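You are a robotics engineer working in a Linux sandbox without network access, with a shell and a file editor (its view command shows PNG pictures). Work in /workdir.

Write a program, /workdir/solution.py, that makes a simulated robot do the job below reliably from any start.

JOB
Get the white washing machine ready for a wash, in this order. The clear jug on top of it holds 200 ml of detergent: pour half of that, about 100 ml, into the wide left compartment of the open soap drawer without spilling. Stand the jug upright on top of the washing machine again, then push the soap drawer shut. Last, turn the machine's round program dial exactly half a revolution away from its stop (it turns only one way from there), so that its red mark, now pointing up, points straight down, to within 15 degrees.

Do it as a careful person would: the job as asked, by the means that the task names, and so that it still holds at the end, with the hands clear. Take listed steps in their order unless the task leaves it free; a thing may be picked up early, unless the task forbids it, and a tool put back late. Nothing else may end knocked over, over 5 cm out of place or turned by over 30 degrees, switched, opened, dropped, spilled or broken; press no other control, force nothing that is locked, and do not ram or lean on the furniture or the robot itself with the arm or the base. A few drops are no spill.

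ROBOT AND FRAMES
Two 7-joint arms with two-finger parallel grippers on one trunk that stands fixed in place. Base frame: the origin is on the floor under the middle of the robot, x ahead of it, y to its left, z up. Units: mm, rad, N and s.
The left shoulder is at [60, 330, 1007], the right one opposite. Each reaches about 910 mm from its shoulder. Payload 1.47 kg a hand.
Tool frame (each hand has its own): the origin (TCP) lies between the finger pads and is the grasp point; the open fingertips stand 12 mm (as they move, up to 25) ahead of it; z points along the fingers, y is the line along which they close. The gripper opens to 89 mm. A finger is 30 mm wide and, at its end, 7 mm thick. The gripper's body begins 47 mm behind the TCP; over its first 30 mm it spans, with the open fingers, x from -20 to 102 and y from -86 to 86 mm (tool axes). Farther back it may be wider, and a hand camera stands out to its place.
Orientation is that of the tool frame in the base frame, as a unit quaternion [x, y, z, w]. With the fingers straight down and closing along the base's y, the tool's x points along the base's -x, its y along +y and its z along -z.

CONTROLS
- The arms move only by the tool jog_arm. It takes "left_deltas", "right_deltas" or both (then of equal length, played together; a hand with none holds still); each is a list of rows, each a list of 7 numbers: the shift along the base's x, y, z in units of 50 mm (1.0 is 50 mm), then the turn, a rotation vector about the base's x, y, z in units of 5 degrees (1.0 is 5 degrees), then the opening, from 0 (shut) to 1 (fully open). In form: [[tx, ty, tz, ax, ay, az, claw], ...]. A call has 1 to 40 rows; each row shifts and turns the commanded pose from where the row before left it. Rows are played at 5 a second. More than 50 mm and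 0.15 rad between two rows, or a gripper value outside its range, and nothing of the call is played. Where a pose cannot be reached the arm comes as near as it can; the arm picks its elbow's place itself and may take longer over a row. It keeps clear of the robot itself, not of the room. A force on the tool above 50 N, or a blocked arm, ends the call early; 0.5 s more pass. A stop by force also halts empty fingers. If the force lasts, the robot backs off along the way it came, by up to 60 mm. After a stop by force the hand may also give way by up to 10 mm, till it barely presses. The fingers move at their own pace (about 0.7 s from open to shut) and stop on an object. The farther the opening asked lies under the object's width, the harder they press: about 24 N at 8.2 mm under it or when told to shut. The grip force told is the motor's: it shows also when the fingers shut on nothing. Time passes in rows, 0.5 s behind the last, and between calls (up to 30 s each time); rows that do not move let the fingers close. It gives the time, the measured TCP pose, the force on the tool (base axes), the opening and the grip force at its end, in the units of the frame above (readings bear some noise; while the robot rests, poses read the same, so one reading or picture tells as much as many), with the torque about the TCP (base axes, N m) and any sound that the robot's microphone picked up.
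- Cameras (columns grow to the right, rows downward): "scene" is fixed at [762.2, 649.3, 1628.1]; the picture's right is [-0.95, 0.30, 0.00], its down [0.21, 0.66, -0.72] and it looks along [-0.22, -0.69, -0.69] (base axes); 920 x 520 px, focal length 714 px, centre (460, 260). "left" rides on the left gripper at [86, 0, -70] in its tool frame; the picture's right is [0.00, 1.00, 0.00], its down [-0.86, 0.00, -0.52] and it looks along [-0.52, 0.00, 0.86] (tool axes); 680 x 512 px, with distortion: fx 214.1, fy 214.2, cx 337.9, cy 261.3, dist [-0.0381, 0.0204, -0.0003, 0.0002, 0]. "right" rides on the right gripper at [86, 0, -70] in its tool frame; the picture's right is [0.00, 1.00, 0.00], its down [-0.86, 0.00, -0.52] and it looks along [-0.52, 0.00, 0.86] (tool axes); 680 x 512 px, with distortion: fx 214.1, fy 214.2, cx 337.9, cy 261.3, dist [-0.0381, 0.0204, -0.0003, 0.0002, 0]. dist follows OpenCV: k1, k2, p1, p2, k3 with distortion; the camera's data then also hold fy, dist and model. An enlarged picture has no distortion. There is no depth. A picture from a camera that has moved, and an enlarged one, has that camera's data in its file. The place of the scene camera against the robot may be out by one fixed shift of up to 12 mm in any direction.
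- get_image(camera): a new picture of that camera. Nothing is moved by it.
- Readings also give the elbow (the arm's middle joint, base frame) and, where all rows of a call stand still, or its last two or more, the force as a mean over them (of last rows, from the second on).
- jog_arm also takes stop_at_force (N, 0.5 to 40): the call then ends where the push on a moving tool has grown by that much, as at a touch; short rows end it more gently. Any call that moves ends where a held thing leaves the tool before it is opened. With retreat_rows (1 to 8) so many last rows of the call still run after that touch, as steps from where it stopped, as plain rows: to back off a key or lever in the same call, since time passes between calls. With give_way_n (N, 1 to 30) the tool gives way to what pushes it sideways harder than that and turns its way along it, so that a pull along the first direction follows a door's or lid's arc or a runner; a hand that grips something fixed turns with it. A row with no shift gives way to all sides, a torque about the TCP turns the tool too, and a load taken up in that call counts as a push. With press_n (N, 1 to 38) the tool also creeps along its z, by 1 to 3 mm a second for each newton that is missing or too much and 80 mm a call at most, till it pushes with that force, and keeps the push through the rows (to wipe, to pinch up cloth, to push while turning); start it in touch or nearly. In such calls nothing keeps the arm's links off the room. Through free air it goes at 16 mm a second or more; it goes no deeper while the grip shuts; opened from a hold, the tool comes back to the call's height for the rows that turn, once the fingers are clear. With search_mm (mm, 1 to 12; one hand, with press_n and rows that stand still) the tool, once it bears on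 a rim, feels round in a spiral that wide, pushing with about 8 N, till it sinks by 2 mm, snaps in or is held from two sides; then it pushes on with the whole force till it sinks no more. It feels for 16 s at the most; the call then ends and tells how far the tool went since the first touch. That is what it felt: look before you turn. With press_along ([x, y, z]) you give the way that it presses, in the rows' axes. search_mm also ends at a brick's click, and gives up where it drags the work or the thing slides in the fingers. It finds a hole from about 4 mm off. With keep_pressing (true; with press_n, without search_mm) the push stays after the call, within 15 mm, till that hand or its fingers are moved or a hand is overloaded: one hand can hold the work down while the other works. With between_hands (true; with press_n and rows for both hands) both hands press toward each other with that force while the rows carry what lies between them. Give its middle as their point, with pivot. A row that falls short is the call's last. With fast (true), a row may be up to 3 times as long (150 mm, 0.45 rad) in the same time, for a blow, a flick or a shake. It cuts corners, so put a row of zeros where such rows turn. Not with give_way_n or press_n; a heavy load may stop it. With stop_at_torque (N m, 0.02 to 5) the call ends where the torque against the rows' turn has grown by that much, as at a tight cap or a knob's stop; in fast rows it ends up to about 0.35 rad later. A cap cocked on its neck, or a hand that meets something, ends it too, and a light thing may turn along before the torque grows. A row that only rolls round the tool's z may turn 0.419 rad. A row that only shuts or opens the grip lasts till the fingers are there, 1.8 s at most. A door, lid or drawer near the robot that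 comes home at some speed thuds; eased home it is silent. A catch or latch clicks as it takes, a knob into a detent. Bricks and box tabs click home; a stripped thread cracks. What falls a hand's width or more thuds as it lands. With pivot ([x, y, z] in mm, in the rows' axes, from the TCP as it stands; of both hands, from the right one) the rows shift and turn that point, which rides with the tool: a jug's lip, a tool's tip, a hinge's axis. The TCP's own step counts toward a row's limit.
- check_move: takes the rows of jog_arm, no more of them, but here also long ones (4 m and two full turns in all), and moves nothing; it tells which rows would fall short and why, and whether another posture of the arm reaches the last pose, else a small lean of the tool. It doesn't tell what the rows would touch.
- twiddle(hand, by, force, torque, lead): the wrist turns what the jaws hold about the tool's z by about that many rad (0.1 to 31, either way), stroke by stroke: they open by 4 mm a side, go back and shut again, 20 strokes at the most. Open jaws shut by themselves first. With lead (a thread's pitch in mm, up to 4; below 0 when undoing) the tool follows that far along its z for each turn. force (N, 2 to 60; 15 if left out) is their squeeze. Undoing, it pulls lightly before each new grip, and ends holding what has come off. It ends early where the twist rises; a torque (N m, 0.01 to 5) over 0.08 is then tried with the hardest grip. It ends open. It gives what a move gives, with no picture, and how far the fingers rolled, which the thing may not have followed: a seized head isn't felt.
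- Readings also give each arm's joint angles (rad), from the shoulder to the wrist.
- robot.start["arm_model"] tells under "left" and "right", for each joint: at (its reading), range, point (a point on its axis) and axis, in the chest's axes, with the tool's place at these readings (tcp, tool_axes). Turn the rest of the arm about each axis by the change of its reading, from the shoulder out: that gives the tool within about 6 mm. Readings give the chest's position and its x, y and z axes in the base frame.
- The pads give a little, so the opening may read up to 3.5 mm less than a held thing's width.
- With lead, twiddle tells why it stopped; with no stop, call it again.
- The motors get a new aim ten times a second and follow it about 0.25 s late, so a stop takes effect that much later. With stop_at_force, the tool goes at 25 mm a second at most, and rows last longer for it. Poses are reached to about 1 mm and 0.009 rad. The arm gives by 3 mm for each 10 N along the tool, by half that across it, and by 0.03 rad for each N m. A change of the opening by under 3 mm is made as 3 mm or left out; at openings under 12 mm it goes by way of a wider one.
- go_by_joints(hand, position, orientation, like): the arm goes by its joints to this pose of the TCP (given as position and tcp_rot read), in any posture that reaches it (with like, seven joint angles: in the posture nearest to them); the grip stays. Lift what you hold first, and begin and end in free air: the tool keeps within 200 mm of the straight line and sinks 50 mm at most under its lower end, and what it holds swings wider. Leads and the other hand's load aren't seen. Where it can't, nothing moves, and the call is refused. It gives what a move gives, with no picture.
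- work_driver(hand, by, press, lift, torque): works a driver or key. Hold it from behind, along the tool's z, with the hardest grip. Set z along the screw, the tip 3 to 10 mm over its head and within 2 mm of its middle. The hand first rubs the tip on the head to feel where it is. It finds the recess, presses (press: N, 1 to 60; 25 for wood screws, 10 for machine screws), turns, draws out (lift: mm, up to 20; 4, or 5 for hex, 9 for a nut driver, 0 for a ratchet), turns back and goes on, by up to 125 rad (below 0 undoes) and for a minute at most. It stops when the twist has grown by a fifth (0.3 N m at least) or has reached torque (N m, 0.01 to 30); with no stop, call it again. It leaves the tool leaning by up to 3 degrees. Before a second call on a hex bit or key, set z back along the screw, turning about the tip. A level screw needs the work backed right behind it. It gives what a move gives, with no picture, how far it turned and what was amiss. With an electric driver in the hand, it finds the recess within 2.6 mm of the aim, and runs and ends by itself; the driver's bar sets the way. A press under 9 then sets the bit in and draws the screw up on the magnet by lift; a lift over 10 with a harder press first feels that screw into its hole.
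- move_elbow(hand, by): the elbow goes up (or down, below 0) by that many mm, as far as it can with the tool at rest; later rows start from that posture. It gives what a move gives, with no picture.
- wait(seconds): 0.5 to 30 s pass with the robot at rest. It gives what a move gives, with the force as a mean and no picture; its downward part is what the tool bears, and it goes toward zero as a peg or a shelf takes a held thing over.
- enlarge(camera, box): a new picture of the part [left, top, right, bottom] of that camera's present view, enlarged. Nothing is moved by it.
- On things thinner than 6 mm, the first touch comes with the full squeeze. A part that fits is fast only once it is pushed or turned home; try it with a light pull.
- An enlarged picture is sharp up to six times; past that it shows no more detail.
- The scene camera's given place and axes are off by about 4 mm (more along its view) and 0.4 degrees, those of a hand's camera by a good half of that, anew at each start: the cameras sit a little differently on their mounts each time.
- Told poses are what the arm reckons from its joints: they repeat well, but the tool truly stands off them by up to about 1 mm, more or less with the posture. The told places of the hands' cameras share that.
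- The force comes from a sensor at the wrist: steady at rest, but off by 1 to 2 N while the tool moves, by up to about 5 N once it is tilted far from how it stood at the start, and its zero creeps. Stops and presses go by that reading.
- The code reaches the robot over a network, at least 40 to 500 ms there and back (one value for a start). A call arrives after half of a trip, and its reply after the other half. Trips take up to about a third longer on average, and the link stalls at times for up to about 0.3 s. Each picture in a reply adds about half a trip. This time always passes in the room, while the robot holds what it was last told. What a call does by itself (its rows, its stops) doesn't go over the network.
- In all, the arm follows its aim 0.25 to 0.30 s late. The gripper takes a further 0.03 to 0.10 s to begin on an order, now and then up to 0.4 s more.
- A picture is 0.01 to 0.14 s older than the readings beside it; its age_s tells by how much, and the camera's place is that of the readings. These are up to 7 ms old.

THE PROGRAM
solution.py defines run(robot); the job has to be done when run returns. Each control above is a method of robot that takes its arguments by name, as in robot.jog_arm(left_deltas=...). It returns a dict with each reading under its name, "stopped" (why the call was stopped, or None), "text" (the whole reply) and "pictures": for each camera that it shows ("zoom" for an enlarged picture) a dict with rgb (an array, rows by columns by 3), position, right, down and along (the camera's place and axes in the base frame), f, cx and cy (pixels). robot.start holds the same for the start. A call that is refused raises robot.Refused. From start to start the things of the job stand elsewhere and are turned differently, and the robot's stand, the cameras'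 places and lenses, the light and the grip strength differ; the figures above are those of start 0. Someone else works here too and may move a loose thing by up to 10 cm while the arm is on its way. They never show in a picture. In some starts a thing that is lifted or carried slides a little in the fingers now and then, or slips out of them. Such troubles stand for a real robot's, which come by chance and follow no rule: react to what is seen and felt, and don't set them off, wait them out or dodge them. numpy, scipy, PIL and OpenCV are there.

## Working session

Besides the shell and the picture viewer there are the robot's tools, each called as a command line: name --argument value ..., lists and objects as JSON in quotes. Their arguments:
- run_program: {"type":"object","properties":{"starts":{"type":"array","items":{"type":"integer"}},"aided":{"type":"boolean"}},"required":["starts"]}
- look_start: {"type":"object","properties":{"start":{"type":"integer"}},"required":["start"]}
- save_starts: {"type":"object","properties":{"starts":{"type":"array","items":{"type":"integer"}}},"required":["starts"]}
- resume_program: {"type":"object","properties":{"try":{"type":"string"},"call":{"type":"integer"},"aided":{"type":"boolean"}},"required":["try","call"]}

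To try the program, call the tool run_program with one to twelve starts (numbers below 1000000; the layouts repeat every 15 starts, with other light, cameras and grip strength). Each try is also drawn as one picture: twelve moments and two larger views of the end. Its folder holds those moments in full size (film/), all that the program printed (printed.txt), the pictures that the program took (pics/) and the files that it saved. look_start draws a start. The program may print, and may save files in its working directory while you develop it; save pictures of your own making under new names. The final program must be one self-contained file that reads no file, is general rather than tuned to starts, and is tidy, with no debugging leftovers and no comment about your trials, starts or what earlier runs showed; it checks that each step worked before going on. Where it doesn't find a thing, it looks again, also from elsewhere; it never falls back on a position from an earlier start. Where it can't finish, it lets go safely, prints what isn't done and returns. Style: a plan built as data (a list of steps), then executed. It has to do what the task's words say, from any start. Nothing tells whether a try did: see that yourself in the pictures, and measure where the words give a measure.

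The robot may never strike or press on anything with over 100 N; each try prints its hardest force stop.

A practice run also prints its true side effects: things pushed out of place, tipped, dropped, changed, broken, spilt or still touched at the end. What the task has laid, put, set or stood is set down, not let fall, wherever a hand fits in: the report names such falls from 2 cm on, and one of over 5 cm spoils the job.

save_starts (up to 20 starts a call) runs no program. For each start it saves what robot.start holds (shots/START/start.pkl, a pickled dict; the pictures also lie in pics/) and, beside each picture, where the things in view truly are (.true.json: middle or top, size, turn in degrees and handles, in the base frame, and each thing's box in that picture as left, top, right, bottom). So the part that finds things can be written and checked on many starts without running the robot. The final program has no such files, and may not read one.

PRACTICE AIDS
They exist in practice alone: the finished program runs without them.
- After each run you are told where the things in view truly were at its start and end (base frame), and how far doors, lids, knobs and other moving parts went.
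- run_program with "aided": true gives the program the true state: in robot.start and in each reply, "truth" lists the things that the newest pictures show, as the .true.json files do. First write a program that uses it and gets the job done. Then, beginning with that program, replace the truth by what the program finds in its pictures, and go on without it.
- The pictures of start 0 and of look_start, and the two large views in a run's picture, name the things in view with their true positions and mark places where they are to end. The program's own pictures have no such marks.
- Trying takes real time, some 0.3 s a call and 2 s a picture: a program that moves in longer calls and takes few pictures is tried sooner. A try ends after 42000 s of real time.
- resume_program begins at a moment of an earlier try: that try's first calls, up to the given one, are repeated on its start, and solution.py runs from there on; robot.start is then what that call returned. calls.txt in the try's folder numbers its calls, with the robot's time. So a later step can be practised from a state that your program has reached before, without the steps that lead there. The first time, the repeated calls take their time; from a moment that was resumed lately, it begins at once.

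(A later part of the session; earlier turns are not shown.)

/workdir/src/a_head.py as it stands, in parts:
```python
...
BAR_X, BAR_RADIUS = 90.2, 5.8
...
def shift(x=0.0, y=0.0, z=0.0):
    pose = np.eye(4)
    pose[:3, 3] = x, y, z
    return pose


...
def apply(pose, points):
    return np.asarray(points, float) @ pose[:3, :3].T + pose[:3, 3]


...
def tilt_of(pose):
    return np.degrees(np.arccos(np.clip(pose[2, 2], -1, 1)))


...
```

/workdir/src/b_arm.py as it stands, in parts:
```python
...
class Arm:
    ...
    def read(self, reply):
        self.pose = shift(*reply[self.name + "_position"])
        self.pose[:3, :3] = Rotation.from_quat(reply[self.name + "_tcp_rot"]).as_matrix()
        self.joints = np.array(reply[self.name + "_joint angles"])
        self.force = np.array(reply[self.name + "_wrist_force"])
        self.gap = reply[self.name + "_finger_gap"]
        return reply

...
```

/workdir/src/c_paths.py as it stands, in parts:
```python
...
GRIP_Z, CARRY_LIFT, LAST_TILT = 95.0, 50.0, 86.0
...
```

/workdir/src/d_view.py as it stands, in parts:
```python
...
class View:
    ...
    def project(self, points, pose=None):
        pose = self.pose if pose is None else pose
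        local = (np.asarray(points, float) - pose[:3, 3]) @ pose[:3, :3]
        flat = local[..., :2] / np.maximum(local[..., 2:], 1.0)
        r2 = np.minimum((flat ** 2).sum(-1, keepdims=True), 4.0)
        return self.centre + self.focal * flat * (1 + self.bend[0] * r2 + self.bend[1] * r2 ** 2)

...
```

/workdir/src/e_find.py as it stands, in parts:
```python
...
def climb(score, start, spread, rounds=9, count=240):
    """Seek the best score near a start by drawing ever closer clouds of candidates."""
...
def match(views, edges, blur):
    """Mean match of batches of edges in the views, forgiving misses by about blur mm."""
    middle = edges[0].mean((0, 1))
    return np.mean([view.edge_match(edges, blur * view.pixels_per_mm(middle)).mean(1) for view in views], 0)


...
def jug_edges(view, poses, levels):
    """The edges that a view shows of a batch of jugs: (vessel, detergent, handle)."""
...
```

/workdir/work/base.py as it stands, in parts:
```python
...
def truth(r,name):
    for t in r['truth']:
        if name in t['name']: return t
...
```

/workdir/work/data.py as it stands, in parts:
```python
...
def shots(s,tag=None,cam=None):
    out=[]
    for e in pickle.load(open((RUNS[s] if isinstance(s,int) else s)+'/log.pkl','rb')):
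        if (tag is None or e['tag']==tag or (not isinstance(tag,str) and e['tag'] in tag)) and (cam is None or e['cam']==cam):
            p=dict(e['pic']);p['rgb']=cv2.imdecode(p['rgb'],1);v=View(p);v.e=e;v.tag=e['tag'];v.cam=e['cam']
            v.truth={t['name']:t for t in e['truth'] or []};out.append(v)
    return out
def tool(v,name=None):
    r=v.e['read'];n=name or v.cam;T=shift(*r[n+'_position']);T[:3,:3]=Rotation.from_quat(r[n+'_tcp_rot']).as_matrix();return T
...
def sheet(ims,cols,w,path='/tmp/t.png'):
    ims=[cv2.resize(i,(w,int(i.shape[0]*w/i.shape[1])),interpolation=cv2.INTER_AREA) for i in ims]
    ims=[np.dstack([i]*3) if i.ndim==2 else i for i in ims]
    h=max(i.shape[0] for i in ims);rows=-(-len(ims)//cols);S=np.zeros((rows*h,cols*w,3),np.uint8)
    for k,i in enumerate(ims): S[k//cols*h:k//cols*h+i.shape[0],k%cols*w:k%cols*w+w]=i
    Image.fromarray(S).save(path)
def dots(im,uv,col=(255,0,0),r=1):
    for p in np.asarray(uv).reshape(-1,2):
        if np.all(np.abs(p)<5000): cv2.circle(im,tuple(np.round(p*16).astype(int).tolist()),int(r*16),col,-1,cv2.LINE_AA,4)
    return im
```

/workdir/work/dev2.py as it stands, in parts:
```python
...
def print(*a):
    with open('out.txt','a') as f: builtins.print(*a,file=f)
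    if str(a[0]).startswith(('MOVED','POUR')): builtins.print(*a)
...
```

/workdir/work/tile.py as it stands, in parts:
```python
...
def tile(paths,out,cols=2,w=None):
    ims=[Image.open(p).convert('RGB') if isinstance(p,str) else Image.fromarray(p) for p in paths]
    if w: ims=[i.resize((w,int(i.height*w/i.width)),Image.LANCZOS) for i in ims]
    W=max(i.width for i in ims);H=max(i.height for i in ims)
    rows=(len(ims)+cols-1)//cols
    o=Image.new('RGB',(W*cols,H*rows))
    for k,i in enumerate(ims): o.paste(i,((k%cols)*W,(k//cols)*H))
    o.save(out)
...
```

View /tmp/t_scene.png

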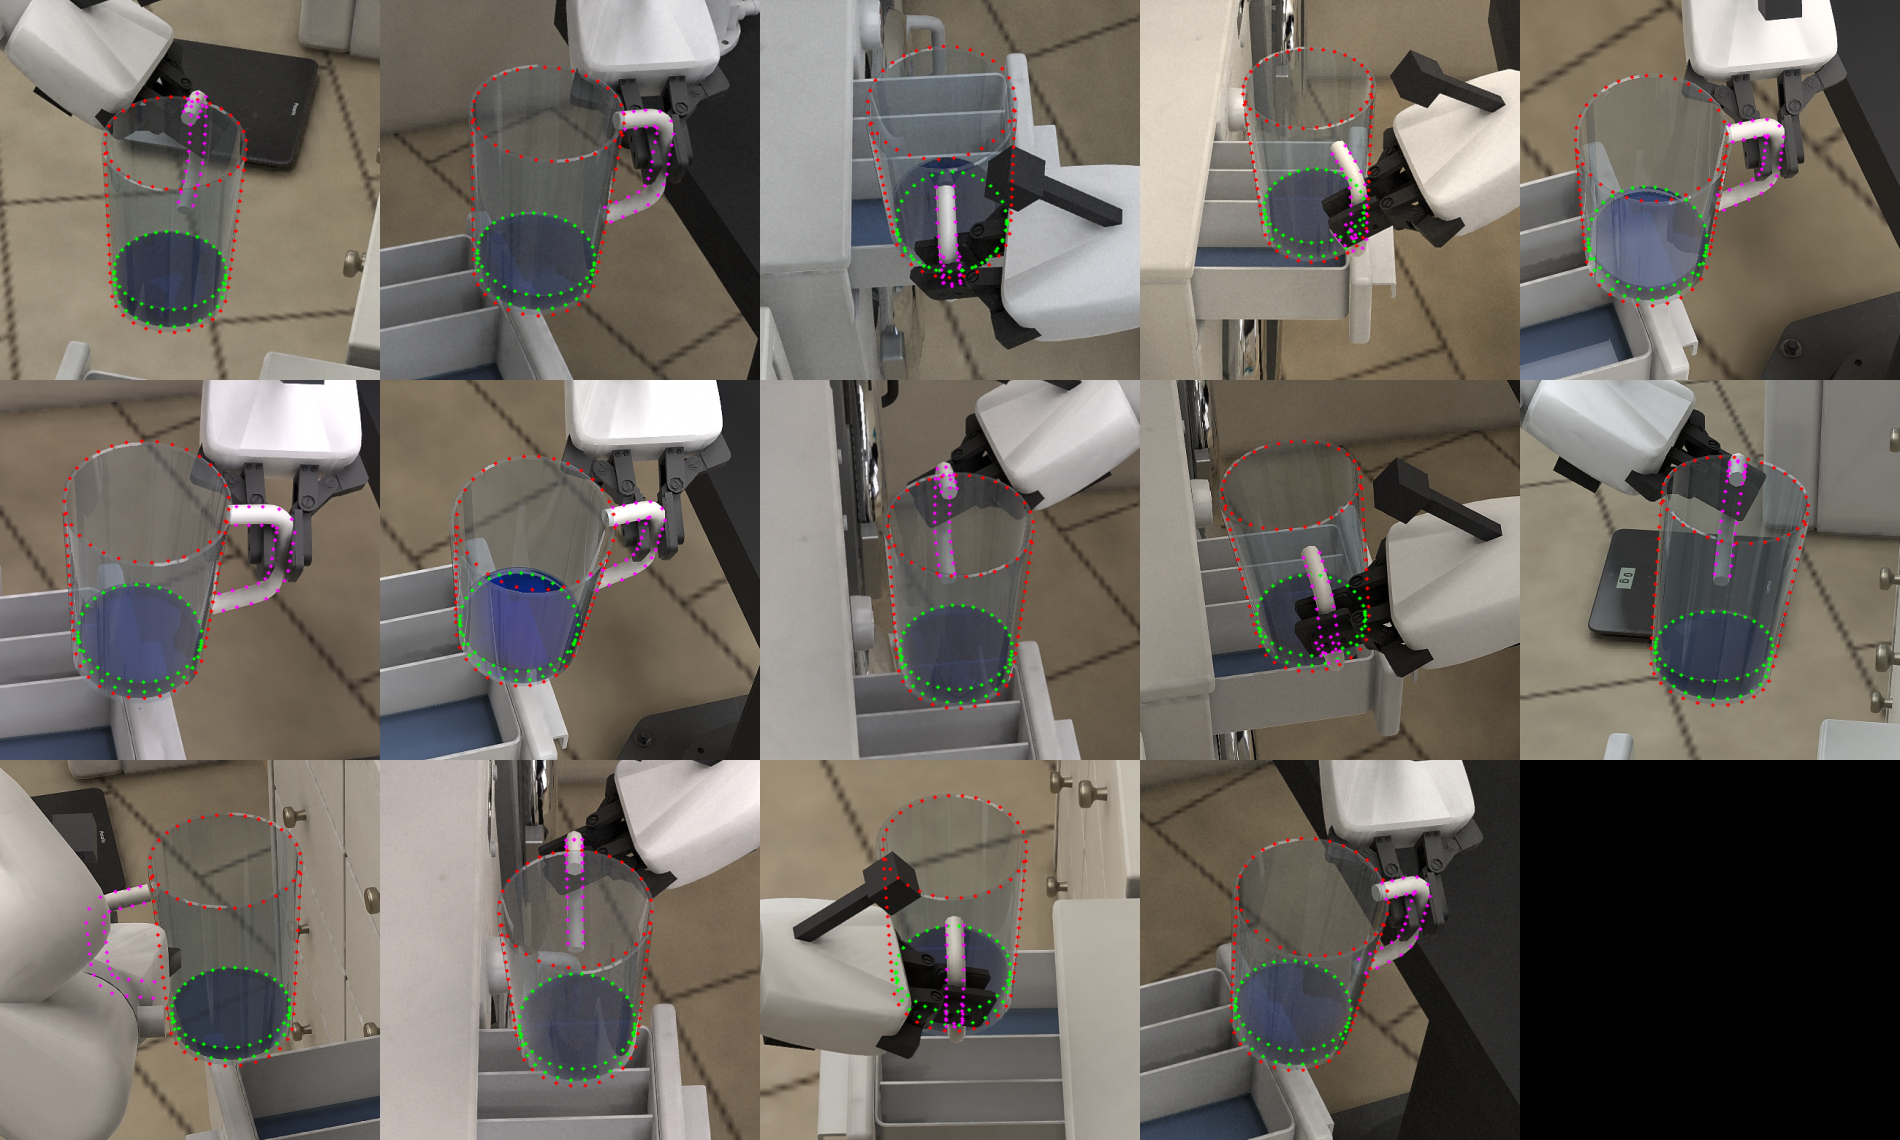

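```bash
cd /workdir && for s in 012_start3 012_start4 013_start{1,2,5,6,7,8,9,10,11,12,13,14}; do echo "$s $(grep -h 'grip swing' runs/$s/out.txt) $(grep -h '^begin' runs/$s/out.txt | head -2 | cut -c1-16 | tr '\n' ' ')"; grep -hE '^(tmax|up1)' runs/$s/out.txt | sed -E 's/ +/ /g; s/t=[0-9]+ //; s/gap.*//' | paste - - ; done
```

```text
012_start3 grip swing 80 pitch 24 bearing 90 begin right 1.36 begin left 0.56  
tmax off [ 1. 0. -2.] tilt 77/76.1 yaw 89.0/90 	up1 off [ 2. -0. -1.] tilt 1/0.2 yaw 90.0/90 
tmax off [ 1. -0. -1.] tilt 82/81.3 yaw 87.0/89 	up1 off [ 1. 0. -1.] tilt 2/0.5 yaw 90.0/90 
012_start4 grip swing 80 pitch 24 bearing 115 begin left 0.28  begin right 0.76 
tmax off [ 1. 1. -1.] tilt 77/76.0 yaw 116.0/115 	up1 off [ 2. 1. -1.] tilt 2/0.3 yaw 115.0/115 
tmax off [ 1. 1. -1.] tilt 80/79.1 yaw 114.0/114 	up1 off [ 1. 1. -1.] tilt 1/0.1 yaw 115.0/115 
tmax off [ 2. 2. -2.] tilt 81/80.2 yaw 115.0/115 	up1 off [ 2. 1. -2.] tilt 1/0.2 yaw 115.0/115 
013_start1 grip swing 80 pitch 24 bearing 90 begin left 0.59  begin right 0.9  
tmax off [ 1. 1. -0.] tilt 77/76.2 yaw 90.0/91 	up1 off [ 1. -0. -1.] tilt 1/0.4 yaw 90.0/90 
tmax off [ 2. 0. -1.] tilt 81/79.9 yaw 89.0/90 	up1 off [ 2. -1. -1.] tilt 1/0.2 yaw 90.0/90 
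013_start2 grip swing 80 pitch 24 bearing 180 begin left 0.6 9 begin right 0.89 
tmax off [ 1. -0. -0.] tilt 77/76.0 yaw 178.0/179 	up1 off [ 1. -0. -1.] tilt 2/0.6 yaw -180.0/-179 
tmax off [ 2. -1. -1.] tilt 83/81.8 yaw 179.0/-179 	up1 off [ 1. -1. -1.] tilt 1/0.2 yaw 180.0/-180 
013_start5 grip swing 80 pitch 24 bearing 180 begin right 0.57 begin left 0.87  
tmax off [ 1. -1. -1.] tilt 77/76.1 yaw 180.0/-180 	up1 off [ 1. -0. -2.] tilt 1/0.3 yaw 180.0/-180 
tmax off [ 1. -1. -1.] tilt 83/82.4 yaw 180.0/-180 	up1 off [ 1. -1. -2.] tilt 1/0.3 yaw 180.0/180 
013_start6 grip swing 80 pitch 24 bearing 180 begin right 0.57 begin right 0.9  
tmax off [ 1. 0. -2.] tilt 77/75.7 yaw -179.0/-178 	up1 off [ 2. 0. -2.] tilt 2/0.4 yaw 180.0/180 
tmax off [ 2. 0. -2.] tilt 82/80.9 yaw -180.0/180 	up1 off [ 2. 1. -2.] tilt 1/0.7 yaw 180.0/180 
013_start7 grip swing 80 pitch 24 bearing 180 begin left 0.6 9 begin right 0.89 
tmax off [ 3. -2. -6.] tilt 79/76.2 yaw -162.0/179 	up1 off [ 2. -2. -6.] tilt 8/0.3 yaw -176.0/-180 
tmax off [ 3. -2. -6.] tilt 80/77.6 yaw -159.0/180 	up1 off [ 2. -3. -6.] tilt 8/0.2 yaw -176.0/-180 
013_start8 grip swing 80 pitch 24 bearing 270 begin right 0.48 begin right 0.89 
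tmax off [ 2. -1. -1.] tilt 77/75.9 yaw -89.0/-88 	up1 off [ 2. -1. -1.] tilt 2/0.9 yaw -90.0/-90 
tmax off [ 1. -1. -1.] tilt 83/82.0 yaw -90.0/-90 	up1 off [ 2. -1. -2.] tilt 1/0.1 yaw -90.0/-90 
013_start9 grip swing 80 pitch 24 bearing 90 begin left 0.55  begin right 0.9  
tmax off [ 3. -2. 2.] tilt 77/75.8 yaw 89.0/89 	up1 off [ 2. -2. 1.] tilt 2/0.5 yaw 89.0/90 
tmax off [ 3. -2. -3.] tilt 84/82.3 yaw 107.0/91 	up1 off [ 2. -4. -5.] tilt 8/0.2 yaw 94.0/90 
013_start10 grip swing 80 pitch 24 bearing 90 begin left 0.59  begin left 0.9 3 
tmax off [ 1. -1. -5.] tilt 77/75.8 yaw 92.0/90 	up1 off [ 1. -4. -7.] tilt 8/0.8 yaw 93.0/90 
tmax off [ 2. -4. -6.] tilt 83/80.8 yaw 116.0/89 	up1 off [ 1. -4. -6.] tilt 8/0.1 yaw 93.0/90 
013_start11 grip swing 80 pitch 24 bearing 180 begin left 0.55  begin right 0.9  
tmax off [ 2. -1. -1.] tilt 77/76.1 yaw -179.0/-180 	up1 off [ 1. -1. -1.] tilt 1/0.2 yaw -180.0/180 
tmax off [ 1. -1. -0.] tilt 83/81.7 yaw -177.0/-178 	up1 off [ 2. -1. -0.] tilt 1/0.1 yaw -180.0/180 
tmax off [ 1. -1. -1.] tilt 84/82.6 yaw 180.0/178 	up1 off [ 1. -1. -1.] tilt 1/0.3 yaw -180.0/180 
013_start12 grip swing 80 pitch 24 bearing 270 begin right 0.46 begin right 0.89 
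tmax off [ 1. 0. -1.] tilt 77/75.9 yaw -92.0/-90 	up1 off [ 2. 0. -1.] tilt 2/0.6 yaw -90.0/-90 
tmax off [ 1. 0. -1.] tilt 83/81.7 yaw -90.0/-88 	up1 off [ 2. 0. -1.] tilt 1/0.5 yaw -91.0/-90 
013_start13 grip swing 80 pitch 24 bearing 270 begin left 1.45  begin right 0.51 
tmax off [ 3. -1. -4.] tilt 77/76.0 yaw -83.0/-89 	up1 off [ 3. -1. -2.] tilt 2/0.5 yaw -89.0/-90 
tmax off [ 2. -1. -4.] tilt 81/80.0 yaw -81.0/-88 	up1 off [ 3. -1. -3.] tilt 1/0.2 yaw -89.0/-90 
013_start14 grip swing 80 pitch 24 bearing 180 begin left 0.61  begin left 0.72  
tmax off [ 2. 1. -2.] tilt 77/76.0 yaw 179.0/-180 	up1 off [ 2. 1. -2.] tilt 1/0.2 yaw 180.0/180 
tmax off [ 2. 0. -4.] tilt 83/81.3 yaw -173.0/-179 	up1 off [ 3. -1. -5.] tilt 6/0.3 yaw -177.0/180 
```

```bash
cd /workdir && cat > work/t_hand.py <<'E'
exec(open('/workdir/work/data.py').read())
PIV=np.array([BAR_X,0,GRIP_Z])
def nudged(pose,at):
    moves=np.tile(np.eye(4),(len(at),1,1));moves[:,:3,:3]=Rotation.from_rotvec(np.radians(at[:,3:6])).as_matrix()
    moves[:,:3,3]=at[:,:3]+PIV
    return pose@moves@shift(*-PIV)
def fit_hand(view,pose):
    def score(blur):
        def f(at):
            ves,_,han=jug_edges(view,nudged(pose,at),np.full(len(at),20.))
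            han=han[:,[0,1,2,3,4,16,17,18,19,20]]
            return match([view],ves,blur)+0.4*match([view],han,blur)
        return f
    R=[]
    for st in ((0,0,0,0,-1,0),(0,0,-6,0,-5,0)):
        at=climb(score(1.5),st,(1.5,2,2.5,2,2,2),10,400)[0]
        R.append(climb(score(.5),at,(.7,.7,.7,.7,.7,.7),10,300))
    at,q=max(R,key=lambda r:r[1])
    return nudged(pose,at[None])[0],at,q
if __name__=='__main__':
  ims=[]
  for s in eval(sys.argv[1]):
    V=shots(s,('lifted','up0','t58','tmax','up1','back'))
    for v in V:
        nom=tool(v)@np.linalg.inv(v.e['extra']['grip'])
        t0=time.time();J,at,q=fit_hand(v,nom);t=v.truth['water jug']
        print(s,f"{v.tag:6s} {at.round(1)} q{q:.2f} tilt {tilt_of(J):.1f}/{t['tilt']} d{(apply(J,(24,0,75))-t['centre']).round(0)}")
        im=v.rgb.copy()
        for e,c in zip(jug_edges(v,J[None],np.array([20.]))[::2],((255,0,0),(255,0,255))): dots(im,v.project(e.mean(-2)),c,2)
        if v.tag in('tmax','back'): ims.append(im)
  sheet(ims,3,600,f'/tmp/t_{sys.argv[2]}.png')
E
(python work/t_hand.py "(7,9,2)" a > /tmp/o1.txt 2>&1 & python work/t_hand.py "(10,12,5)" b > /tmp/o2.txt 2>&1; wait); cat /tmp/o1.txt /tmp/o2.txt
```

```text
7 lifted [-2.5 -3.  -2.9  0.5 -0.7  0.8] q0.65 tilt 1.3/3 d[ 5. -0. -1.]
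7 up0    [-5.9 -3.7 -4.8  1.9 -0.4  0.6] q0.59 tilt 2.5/4 d[ 7.  4. -2.]
7 t58    [-2.4 -3.  -2.5  6.7 -2.7  5.3] q0.56 tilt 60.3/61 d[ 2.  4. -2.]
7 tmax   [-3.1 -7.2 -7.9  5.7 -0.5  3.4] q0.52 tilt 76.6/79 d[-2.  7. -5.]
7 up1    [-3.2 -2.9 -3.   6.9 -2.4  4.7] q0.60 tilt 7.5/8 d[3. 3. 0.]
7 t58    [-3.6 -3.3 -3.2  6.6 -2.3  5.2] q0.58 tilt 59.8/60 d[ 2.  4. -4.]
7 tmax   [-6.  -6.1 -6.   7.3 -1.2  3.2] q0.49 tilt 78.5/80 d[-0.  5. -7.]
7 up1    [-6.6 -5.9 -5.5  6.3 -1.8  3.6] q0.57 tilt 6.4/8 d[ 7.  5. -1.]
7 back   [-2.6 -4.5 -3.1  5.3 -2.5  4. ] q0.62 tilt 5.9/8 d[ 5.  1. -0.]
9 lifted [ 0.5  0.5  2.5 -1.  -1.3  1.2] q0.74 tilt 1.9/1 d[0. 1. 2.]
9 up0    [-1.2 -0.6 -2.5 -0.   1.9 -0.1] q0.70 tilt 1.6/1 d[-1. -3. -1.]
9 t58    [ 0.2  0.7  2.8 -0.9 -1.4  0.9] q0.67 tilt 59.5/59 d[-1.  0. -1.]
9 tmax   [-0.9 -0.5 -1.7  0.3  1.1  1. ] q0.58 tilt 74.7/77 d[-0.  1. -3.]
9 up1    [-1.6 -1.7 -5.3 -0.2  2.5 -0.3] q0.69 tilt 2.0/2 d[-0. -3. -3.]
9 t58    [-0.1  0.7 -1.6  2.9 -1.7  2.8] q0.66 tilt 59.5/59 d[-1.  0. -2.]
9 tmax   [-2.1  0.  -2.9  2.8 -1.4  2.2] q0.65 tilt 83.5/84 d[-0.  1. -3.]
9 up1    [-1.9 -0.8 -4.   6.5 -2.2  4.9] q0.72 tilt 7.0/8 d[-0. -2. -1.]
9 back   [-1.4 -1.3 -8.4  7.8  0.2  4.2] q0.65 tilt 7.6/8 d[ 1. -2. -2.]
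2 lifted [-5.5 -4.4  0.3 -0.5 -1.  -1.2] q0.69 tilt 1.2/1 d[ 4. -5.  0.]
2 up0    [-4.5 -4.5 -2.4 -0.4  0.1  1. ] q0.69 tilt 0.3/2 d[ 5.  5. -2.]
2 t58    [-4.5 -5.  -3.7 -0.7  0.7  0.5] q0.65 tilt 57.1/59 d[ 1.  5. -5.]
2 tmax   [-4.4 -4.2 -3.1 -0.3  0.6  0.5] q0.68 tilt 75.5/77 d[ 0.  5. -6.]
2 up1    [-4.6 -4.6 -2.5 -0.4  0.1  0.9] q0.70 tilt 0.2/2 d[ 5.  5. -1.]
2 t58    [-5.2 -4.5 -3.7  0.1  1.   0.7] q0.68 tilt 57.0/59 d[ 2.  4. -6.]
2 tmax   [-5.6 -3.8 -1.1 -0.  -0.5  0.8] q0.59 tilt 82.3/83 d[ 0.  4. -6.]
2 up1    [-4.8 -4.9 -2.8 -0.3  0.4  0.7] q0.64 tilt 0.5/1 d[ 5.  5. -1.]
2 back   [-6.4 -6.3 -2.6 -1.7 -0.1 -1.3] q0.64 tilt 1.9/1 d[ 8. -4. -2.]
10 lifted [-4.3 -1.5  1.6 -0.5 -0.6 -0.8] q0.72 tilt 1.3/2 d[-0. -5.  3.]
10 up0    [-3.  -2.1  2.3 -1.8 -1.1 -1.2] q0.69 tilt 1.8/1 d[ 1. -2.  2.]
10 t58    [-4.7 -3.1 -1.7  2.8 -1.1  1.9] q0.57 tilt 59.1/60 d[ 3. -3. -3.]
10 tmax   [-4.1 -3.  -1.8  2.7 -1.2  1.9] q0.58 tilt 77.0/77 d[ 3. -2. -4.]
10 up1    [-2.5 -1.6 -0.1  8.  -2.5  3.4] q0.62 tilt 9.0/8 d[-1. -2.  4.]
10 t58    [-6.7 -5.2 -4.1  6.3 -1.5  3.4] q0.55 tilt 59.4/60 d[ 3. -4. -6.]
10 tmax   [-6.6 -4.9 -4.   6.5 -0.7  3.8] q0.52 tilt 81.4/83 d[ 3. -3. -7.]
10 up1    [-3.8 -3.7 -4.3  6.5 -1.3  4.6] q0.60 tilt 6.5/8 d[ 3. -3.  0.]
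10 back   [-4.3 -3.1 -1.2  7.1 -2.3  3.4] q0.68 tilt 7.3/8 d[-0. -4.  2.]
12 lifted [-3.8 -2.3 -2.7  1.3 -0.8 -0.7] q0.62 tilt 1.6/1 d[-3.  4. -2.]
12 up0    [-1.2 -2.3 -2.1  0.9 -0.4  0.8] q0.60 tilt 0.9/1 d[-4.  2. -1.]
12 t58    [-2.6 -2.6 -1.2  2.2 -0.9 -1.5] q0.60 tilt 58.8/59 d[-0.  1. -3.]
12 tmax   [-1.8 -3.3 -0.5  1.5 -0.7 -1.9] q0.59 tilt 76.5/77 d[-1.  1. -2.]
12 up1    [-1.9 -2.6 -3.6  0.   1.   1. ] q0.59 tilt 0.5/2 d[-4.  4. -1.]
12 t58    [-1.  -2.4 -3.4  1.8  0.7 -1.7] q0.58 tilt 57.2/59 d[-0.  0. -2.]
12 tmax   [ 0.1 -3.7 -1.7  0.6  0.4 -1.1] q0.63 tilt 81.3/83 d[-3. -0.  0.]
12 up1    [-2.  -3.6 -0.3 -0.1 -1.2  0.4] q0.60 tilt 1.6/1 d[-4.  2. -1.]
12 back   [-4.9 -2.6 -4.4  0.9  0.6 -0.4] q0.61 tilt 1.1/1 d[-3.  5. -2.]
5 lifted [ 1.1 -1.2  1.  -0.8 -1.6  0.4] q0.73 tilt 2.1/1 d[-0.  2.  1.]
5 up0    [-3.2 -3.7 -3.6 -0.6  0.1 -0.2] q0.60 tilt 0.8/1 d[ 4.  3. -2.]
5 t58    [-2.6 -2.4 -3.2 -0.5 -0.3  0.6] q0.55 tilt 58.4/59 d[ 0.  2. -3.]
5 tmax   [-1.2 -1.9 -4.2  1.8  2.1  0.5] q0.60 tilt 74.0/77 d[-0.  1. -2.]
5 up1    [-3.5 -3.9 -3.7 -0.8  0.2 -0.2] q0.59 tilt 0.5/1 d[ 3.  4. -2.]
5 t58    [-2.9 -3.4 -3.1 -0.3  0.1  0.5] q0.54 tilt 58.1/59 d[-0.  3. -4.]
5 tmax   [ 2.3 -1.6 -1.2 -0.1  0.2  0.4] q0.65 tilt 82.2/83 d[-0.  1.  2.]
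5 up1    [-3.  -3.5 -3.2 -0.7  0.1 -0.2] q0.58 tilt 0.4/1 d[ 3.  3. -1.]
5 back   [-0.2 -2.3 -1.8 -0.5 -0.5 -0.6] q0.67 tilt 1.0/1 d[1. 1. 0.]
```

View /tmp/t_a.png

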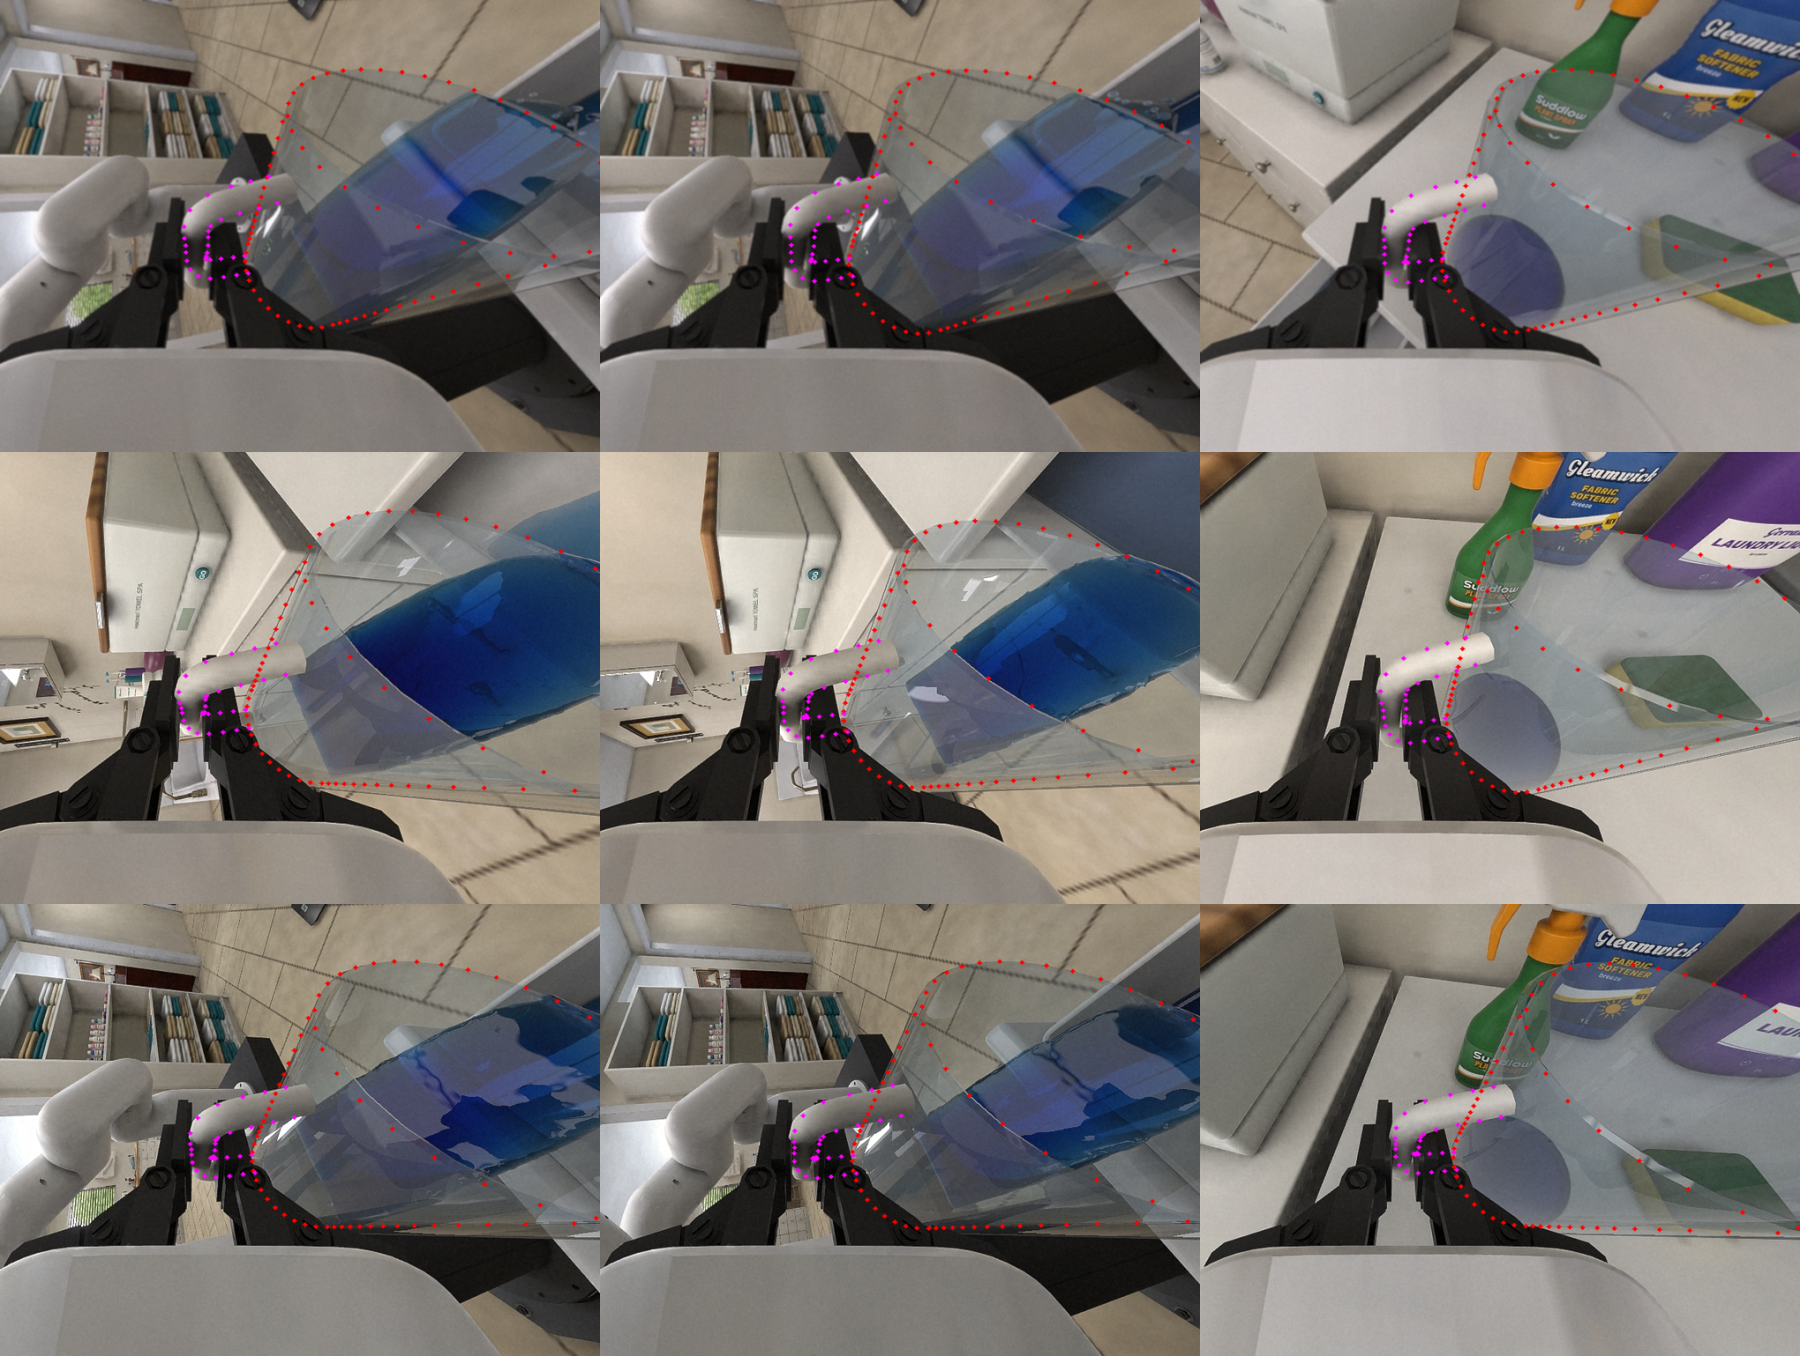

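```bash
cd /workdir && cat work/plan_test.py; grep -h parked runs/01[23]*/out.txt | cut -c1-150; cat runs/013_start7/calls.txt | head -30
```

```text
import sys,time,pickle
src=''.join(open(f'/workdir/src/{n}.py').read() for n in ('a_head','b_arm','c_paths'));exec(src)
np.set_printoptions(precision=2,suppress=True,linewidth=200)
L={0:(840,9,-177,616,-150),1:(752,30,133,616,-100),2:(768,32,113,566,-100),3:(684,-65,4,616,-100),4:(608,-46,42,516,-150),5:(666,-124,148,566,-150),6:(781,108,-170,616,-50),7:(655,13,139,566,-100),8:(781,45,-86,566,-100),9:(785,41,108,616,-100),10:(810,-72,82,616,-150),11:(731,30,85,566,-50),12:(754,71,-72,566,-100),13:(664,67,-23,566,-100),14:(688,85,129,516,-50)}
class Rb: start=pickle.load(open('/workdir/shots/0/start.pkl','rb'))
arms=[Arm(Rb,'left'),Arm(Rb,'right')];arms[0].other,arms[1].other=arms[1],arms[0]
for a in arms: a.joints=np.array([1.75,-1.52,-0.13,1.89,-0.37,2.7,-2.3])
if __name__=='__main__':
  for k,(x,y,yaw,xf,ym) in L.items():
    room=Room(shift(xf,ym),160,[[(295,105,0),(375,220,1120)],[(200,-95,0),(270,-5,885)],[(400,-250,0),(520,80,1160)]])
    jug=shift(x,y,850)@turn(Z,yaw);t=time.time()
    E=jug_errands(room,jug)
    if k==0: print([(b,PourPath(room,b).heights[[0,25,33,36,40]].round()) for b in (70,90,115,145,180,215,245,270,290)])
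    for a in arms:
        r=a.best_start([e[2] for e in E],[e[3] for e in E],room) if E else None
        if r: 
            e=E[r[1]];g=jug@e[0]
            print(k,yaw,a.name,round(r[0],2),'ease',round(a.foresee(np.array(route([e[2][0],*e[2]],30,8))[None],r[2][None],room)[1][0],2),'psi',round(180-abs(np.degrees(np.arctan2(e[0][1,2],e[0][0,2])))),'head',round(np.degrees(np.arctan2(g[1,2],g[0,2]))),'pitch',round(np.degrees(np.arcsin(-g[2,2]))),'bear',e[1].bearing,r[2],len(E),round(time.time()-t,1))
        else: print(k,yaw,a.name,None)
parked [array([-1.11, -0.88,  0.07,  2.12,  0.06,  1.89,  0.53]), array([-1.1 , -0.88,  0.07,  2.12,  0.06,  1.89,  0.53])]
parked [array([-1.11, -0.88,  0.07,  2.12,  0.06,  1.89,  0.53]), array([-1.11, -0.88,  0.07,  2.12,  0.06,  1.89,  0.53])]
parked [array([-1.1 , -0.88,  0.07,  2.12,  0.05,  1.9 ,  0.53]), array([-1.11, -0.88,  0.07,  2.12,  0.06,  1.89,  0.52])]
parked [array([-1.1 , -0.88,  0.07,  2.12,  0.06,  1.9 ,  0.53]), array([-1.11, -0.88,  0.07,  2.12,  0.06,  1.89,  0.53])]
parked [array([-1.1 , -0.87,  0.07,  2.12,  0.05,  1.9 ,  0.53]), array([-1.09, -0.87,  0.06,  2.12,  0.05,  1.89,  0.53])]
parked [array([-1.1 , -0.87,  0.07,  2.12,  0.06,  1.9 ,  0.53]), array([-1.1 , -0.88,  0.07,  2.12,  0.06,  1.9 ,  0.53])]
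parked [array([-1.11, -0.88,  0.07,  2.13,  0.06,  1.89,  0.53]), array([-1.11, -0.88,  0.07,  2.12,  0.06,  1.89,  0.53])]
parked [array([-1.1 , -0.88,  0.07,  2.12,  0.06,  1.89,  0.53]), array([-1.11, -0.88,  0.07,  2.12,  0.06,  1.89,  0.52])]
parked [array([-1.11, -0.88,  0.07,  2.12,  0.06,  1.9 ,  0.52]), array([-1.11, -0.88,  0.07,  2.12,  0.06,  1.89,  0.53])]
parked [array([-1.1 , -0.87,  0.07,  2.12,  0.05,  1.9 ,  0.53]), array([-1.11, -0.88,  0.07,  2.12,  0.06,  1.89,  0.52])]
parked [array([-1.11, -0.88,  0.07,  2.13,  0.06,  1.89,  0.53]), array([-1.1 , -0.87,  0.07,  2.12,  0.06,  1.9 ,  0.53])]
parked [array([-1.1 , -0.88,  0.07,  2.12,  0.06,  1.89,  0.53]), array([-1.09, -0.88,  0.06,  2.12,  0.05,  1.89,  0.54])]
parked [array([-1.11, -0.87,  0.07,  2.12,  0.06,  1.9 ,  0.52]), array([-1.1 , -0.88,  0.07,  2.12,  0.06,  1.9 ,  0.53])]
parked [array([-1.11, -0.88,  0.07,  2.12,  0.06,  1.9 ,  0.52]), array([-1.11, -0.88,  0.07,  2.12,  0.06,  1.89,  0.53])]
1 1.7 s jog_arm
2 3.4 s jog_arm
3 3.6 s get_image
4 3.9 s enlarge
5 4.1 s enlarge
6 4.4 s enlarge
7 4.6 s get_image
8 4.9 s enlarge
9 5.2 s enlarge
10 5.4 s enlarge
11 9.7 s go_by_joints
12 14.0 s go_by_joints
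13 14.2 s get_image
14 14.5 s enlarge
15 19.5 s go_by_joints
16 21.2 s jog_arm
17 21.4 s enlarge
18 22.9 s jog_arm
19 23.1 s enlarge
20 24.9 s jog_arm
21 25.1 s enlarge
22 27.1 s jog_arm
23 27.2 s enlarge
24 29.4 s jog_arm
25 31.5 s jog_arm
26 31.7 s enlarge
27 36.2 s jog_arm
28 38.5 s jog_arm
29 40.8 s jog_arm
30 43.1 s jog_arm
```

```bash
cd /workdir && cat > work/v2.py <<'E'
exec(open('/workdir/work/data.py').read())
ims=[]
for s in (7,5,12):
    for v in shots(s,('dial_look','dial_rest','dial_after','shutd')):
        ims.append(v.rgb)
sheet(ims,5,380)
E
python work/v2.py
```

```text
(no output)
```

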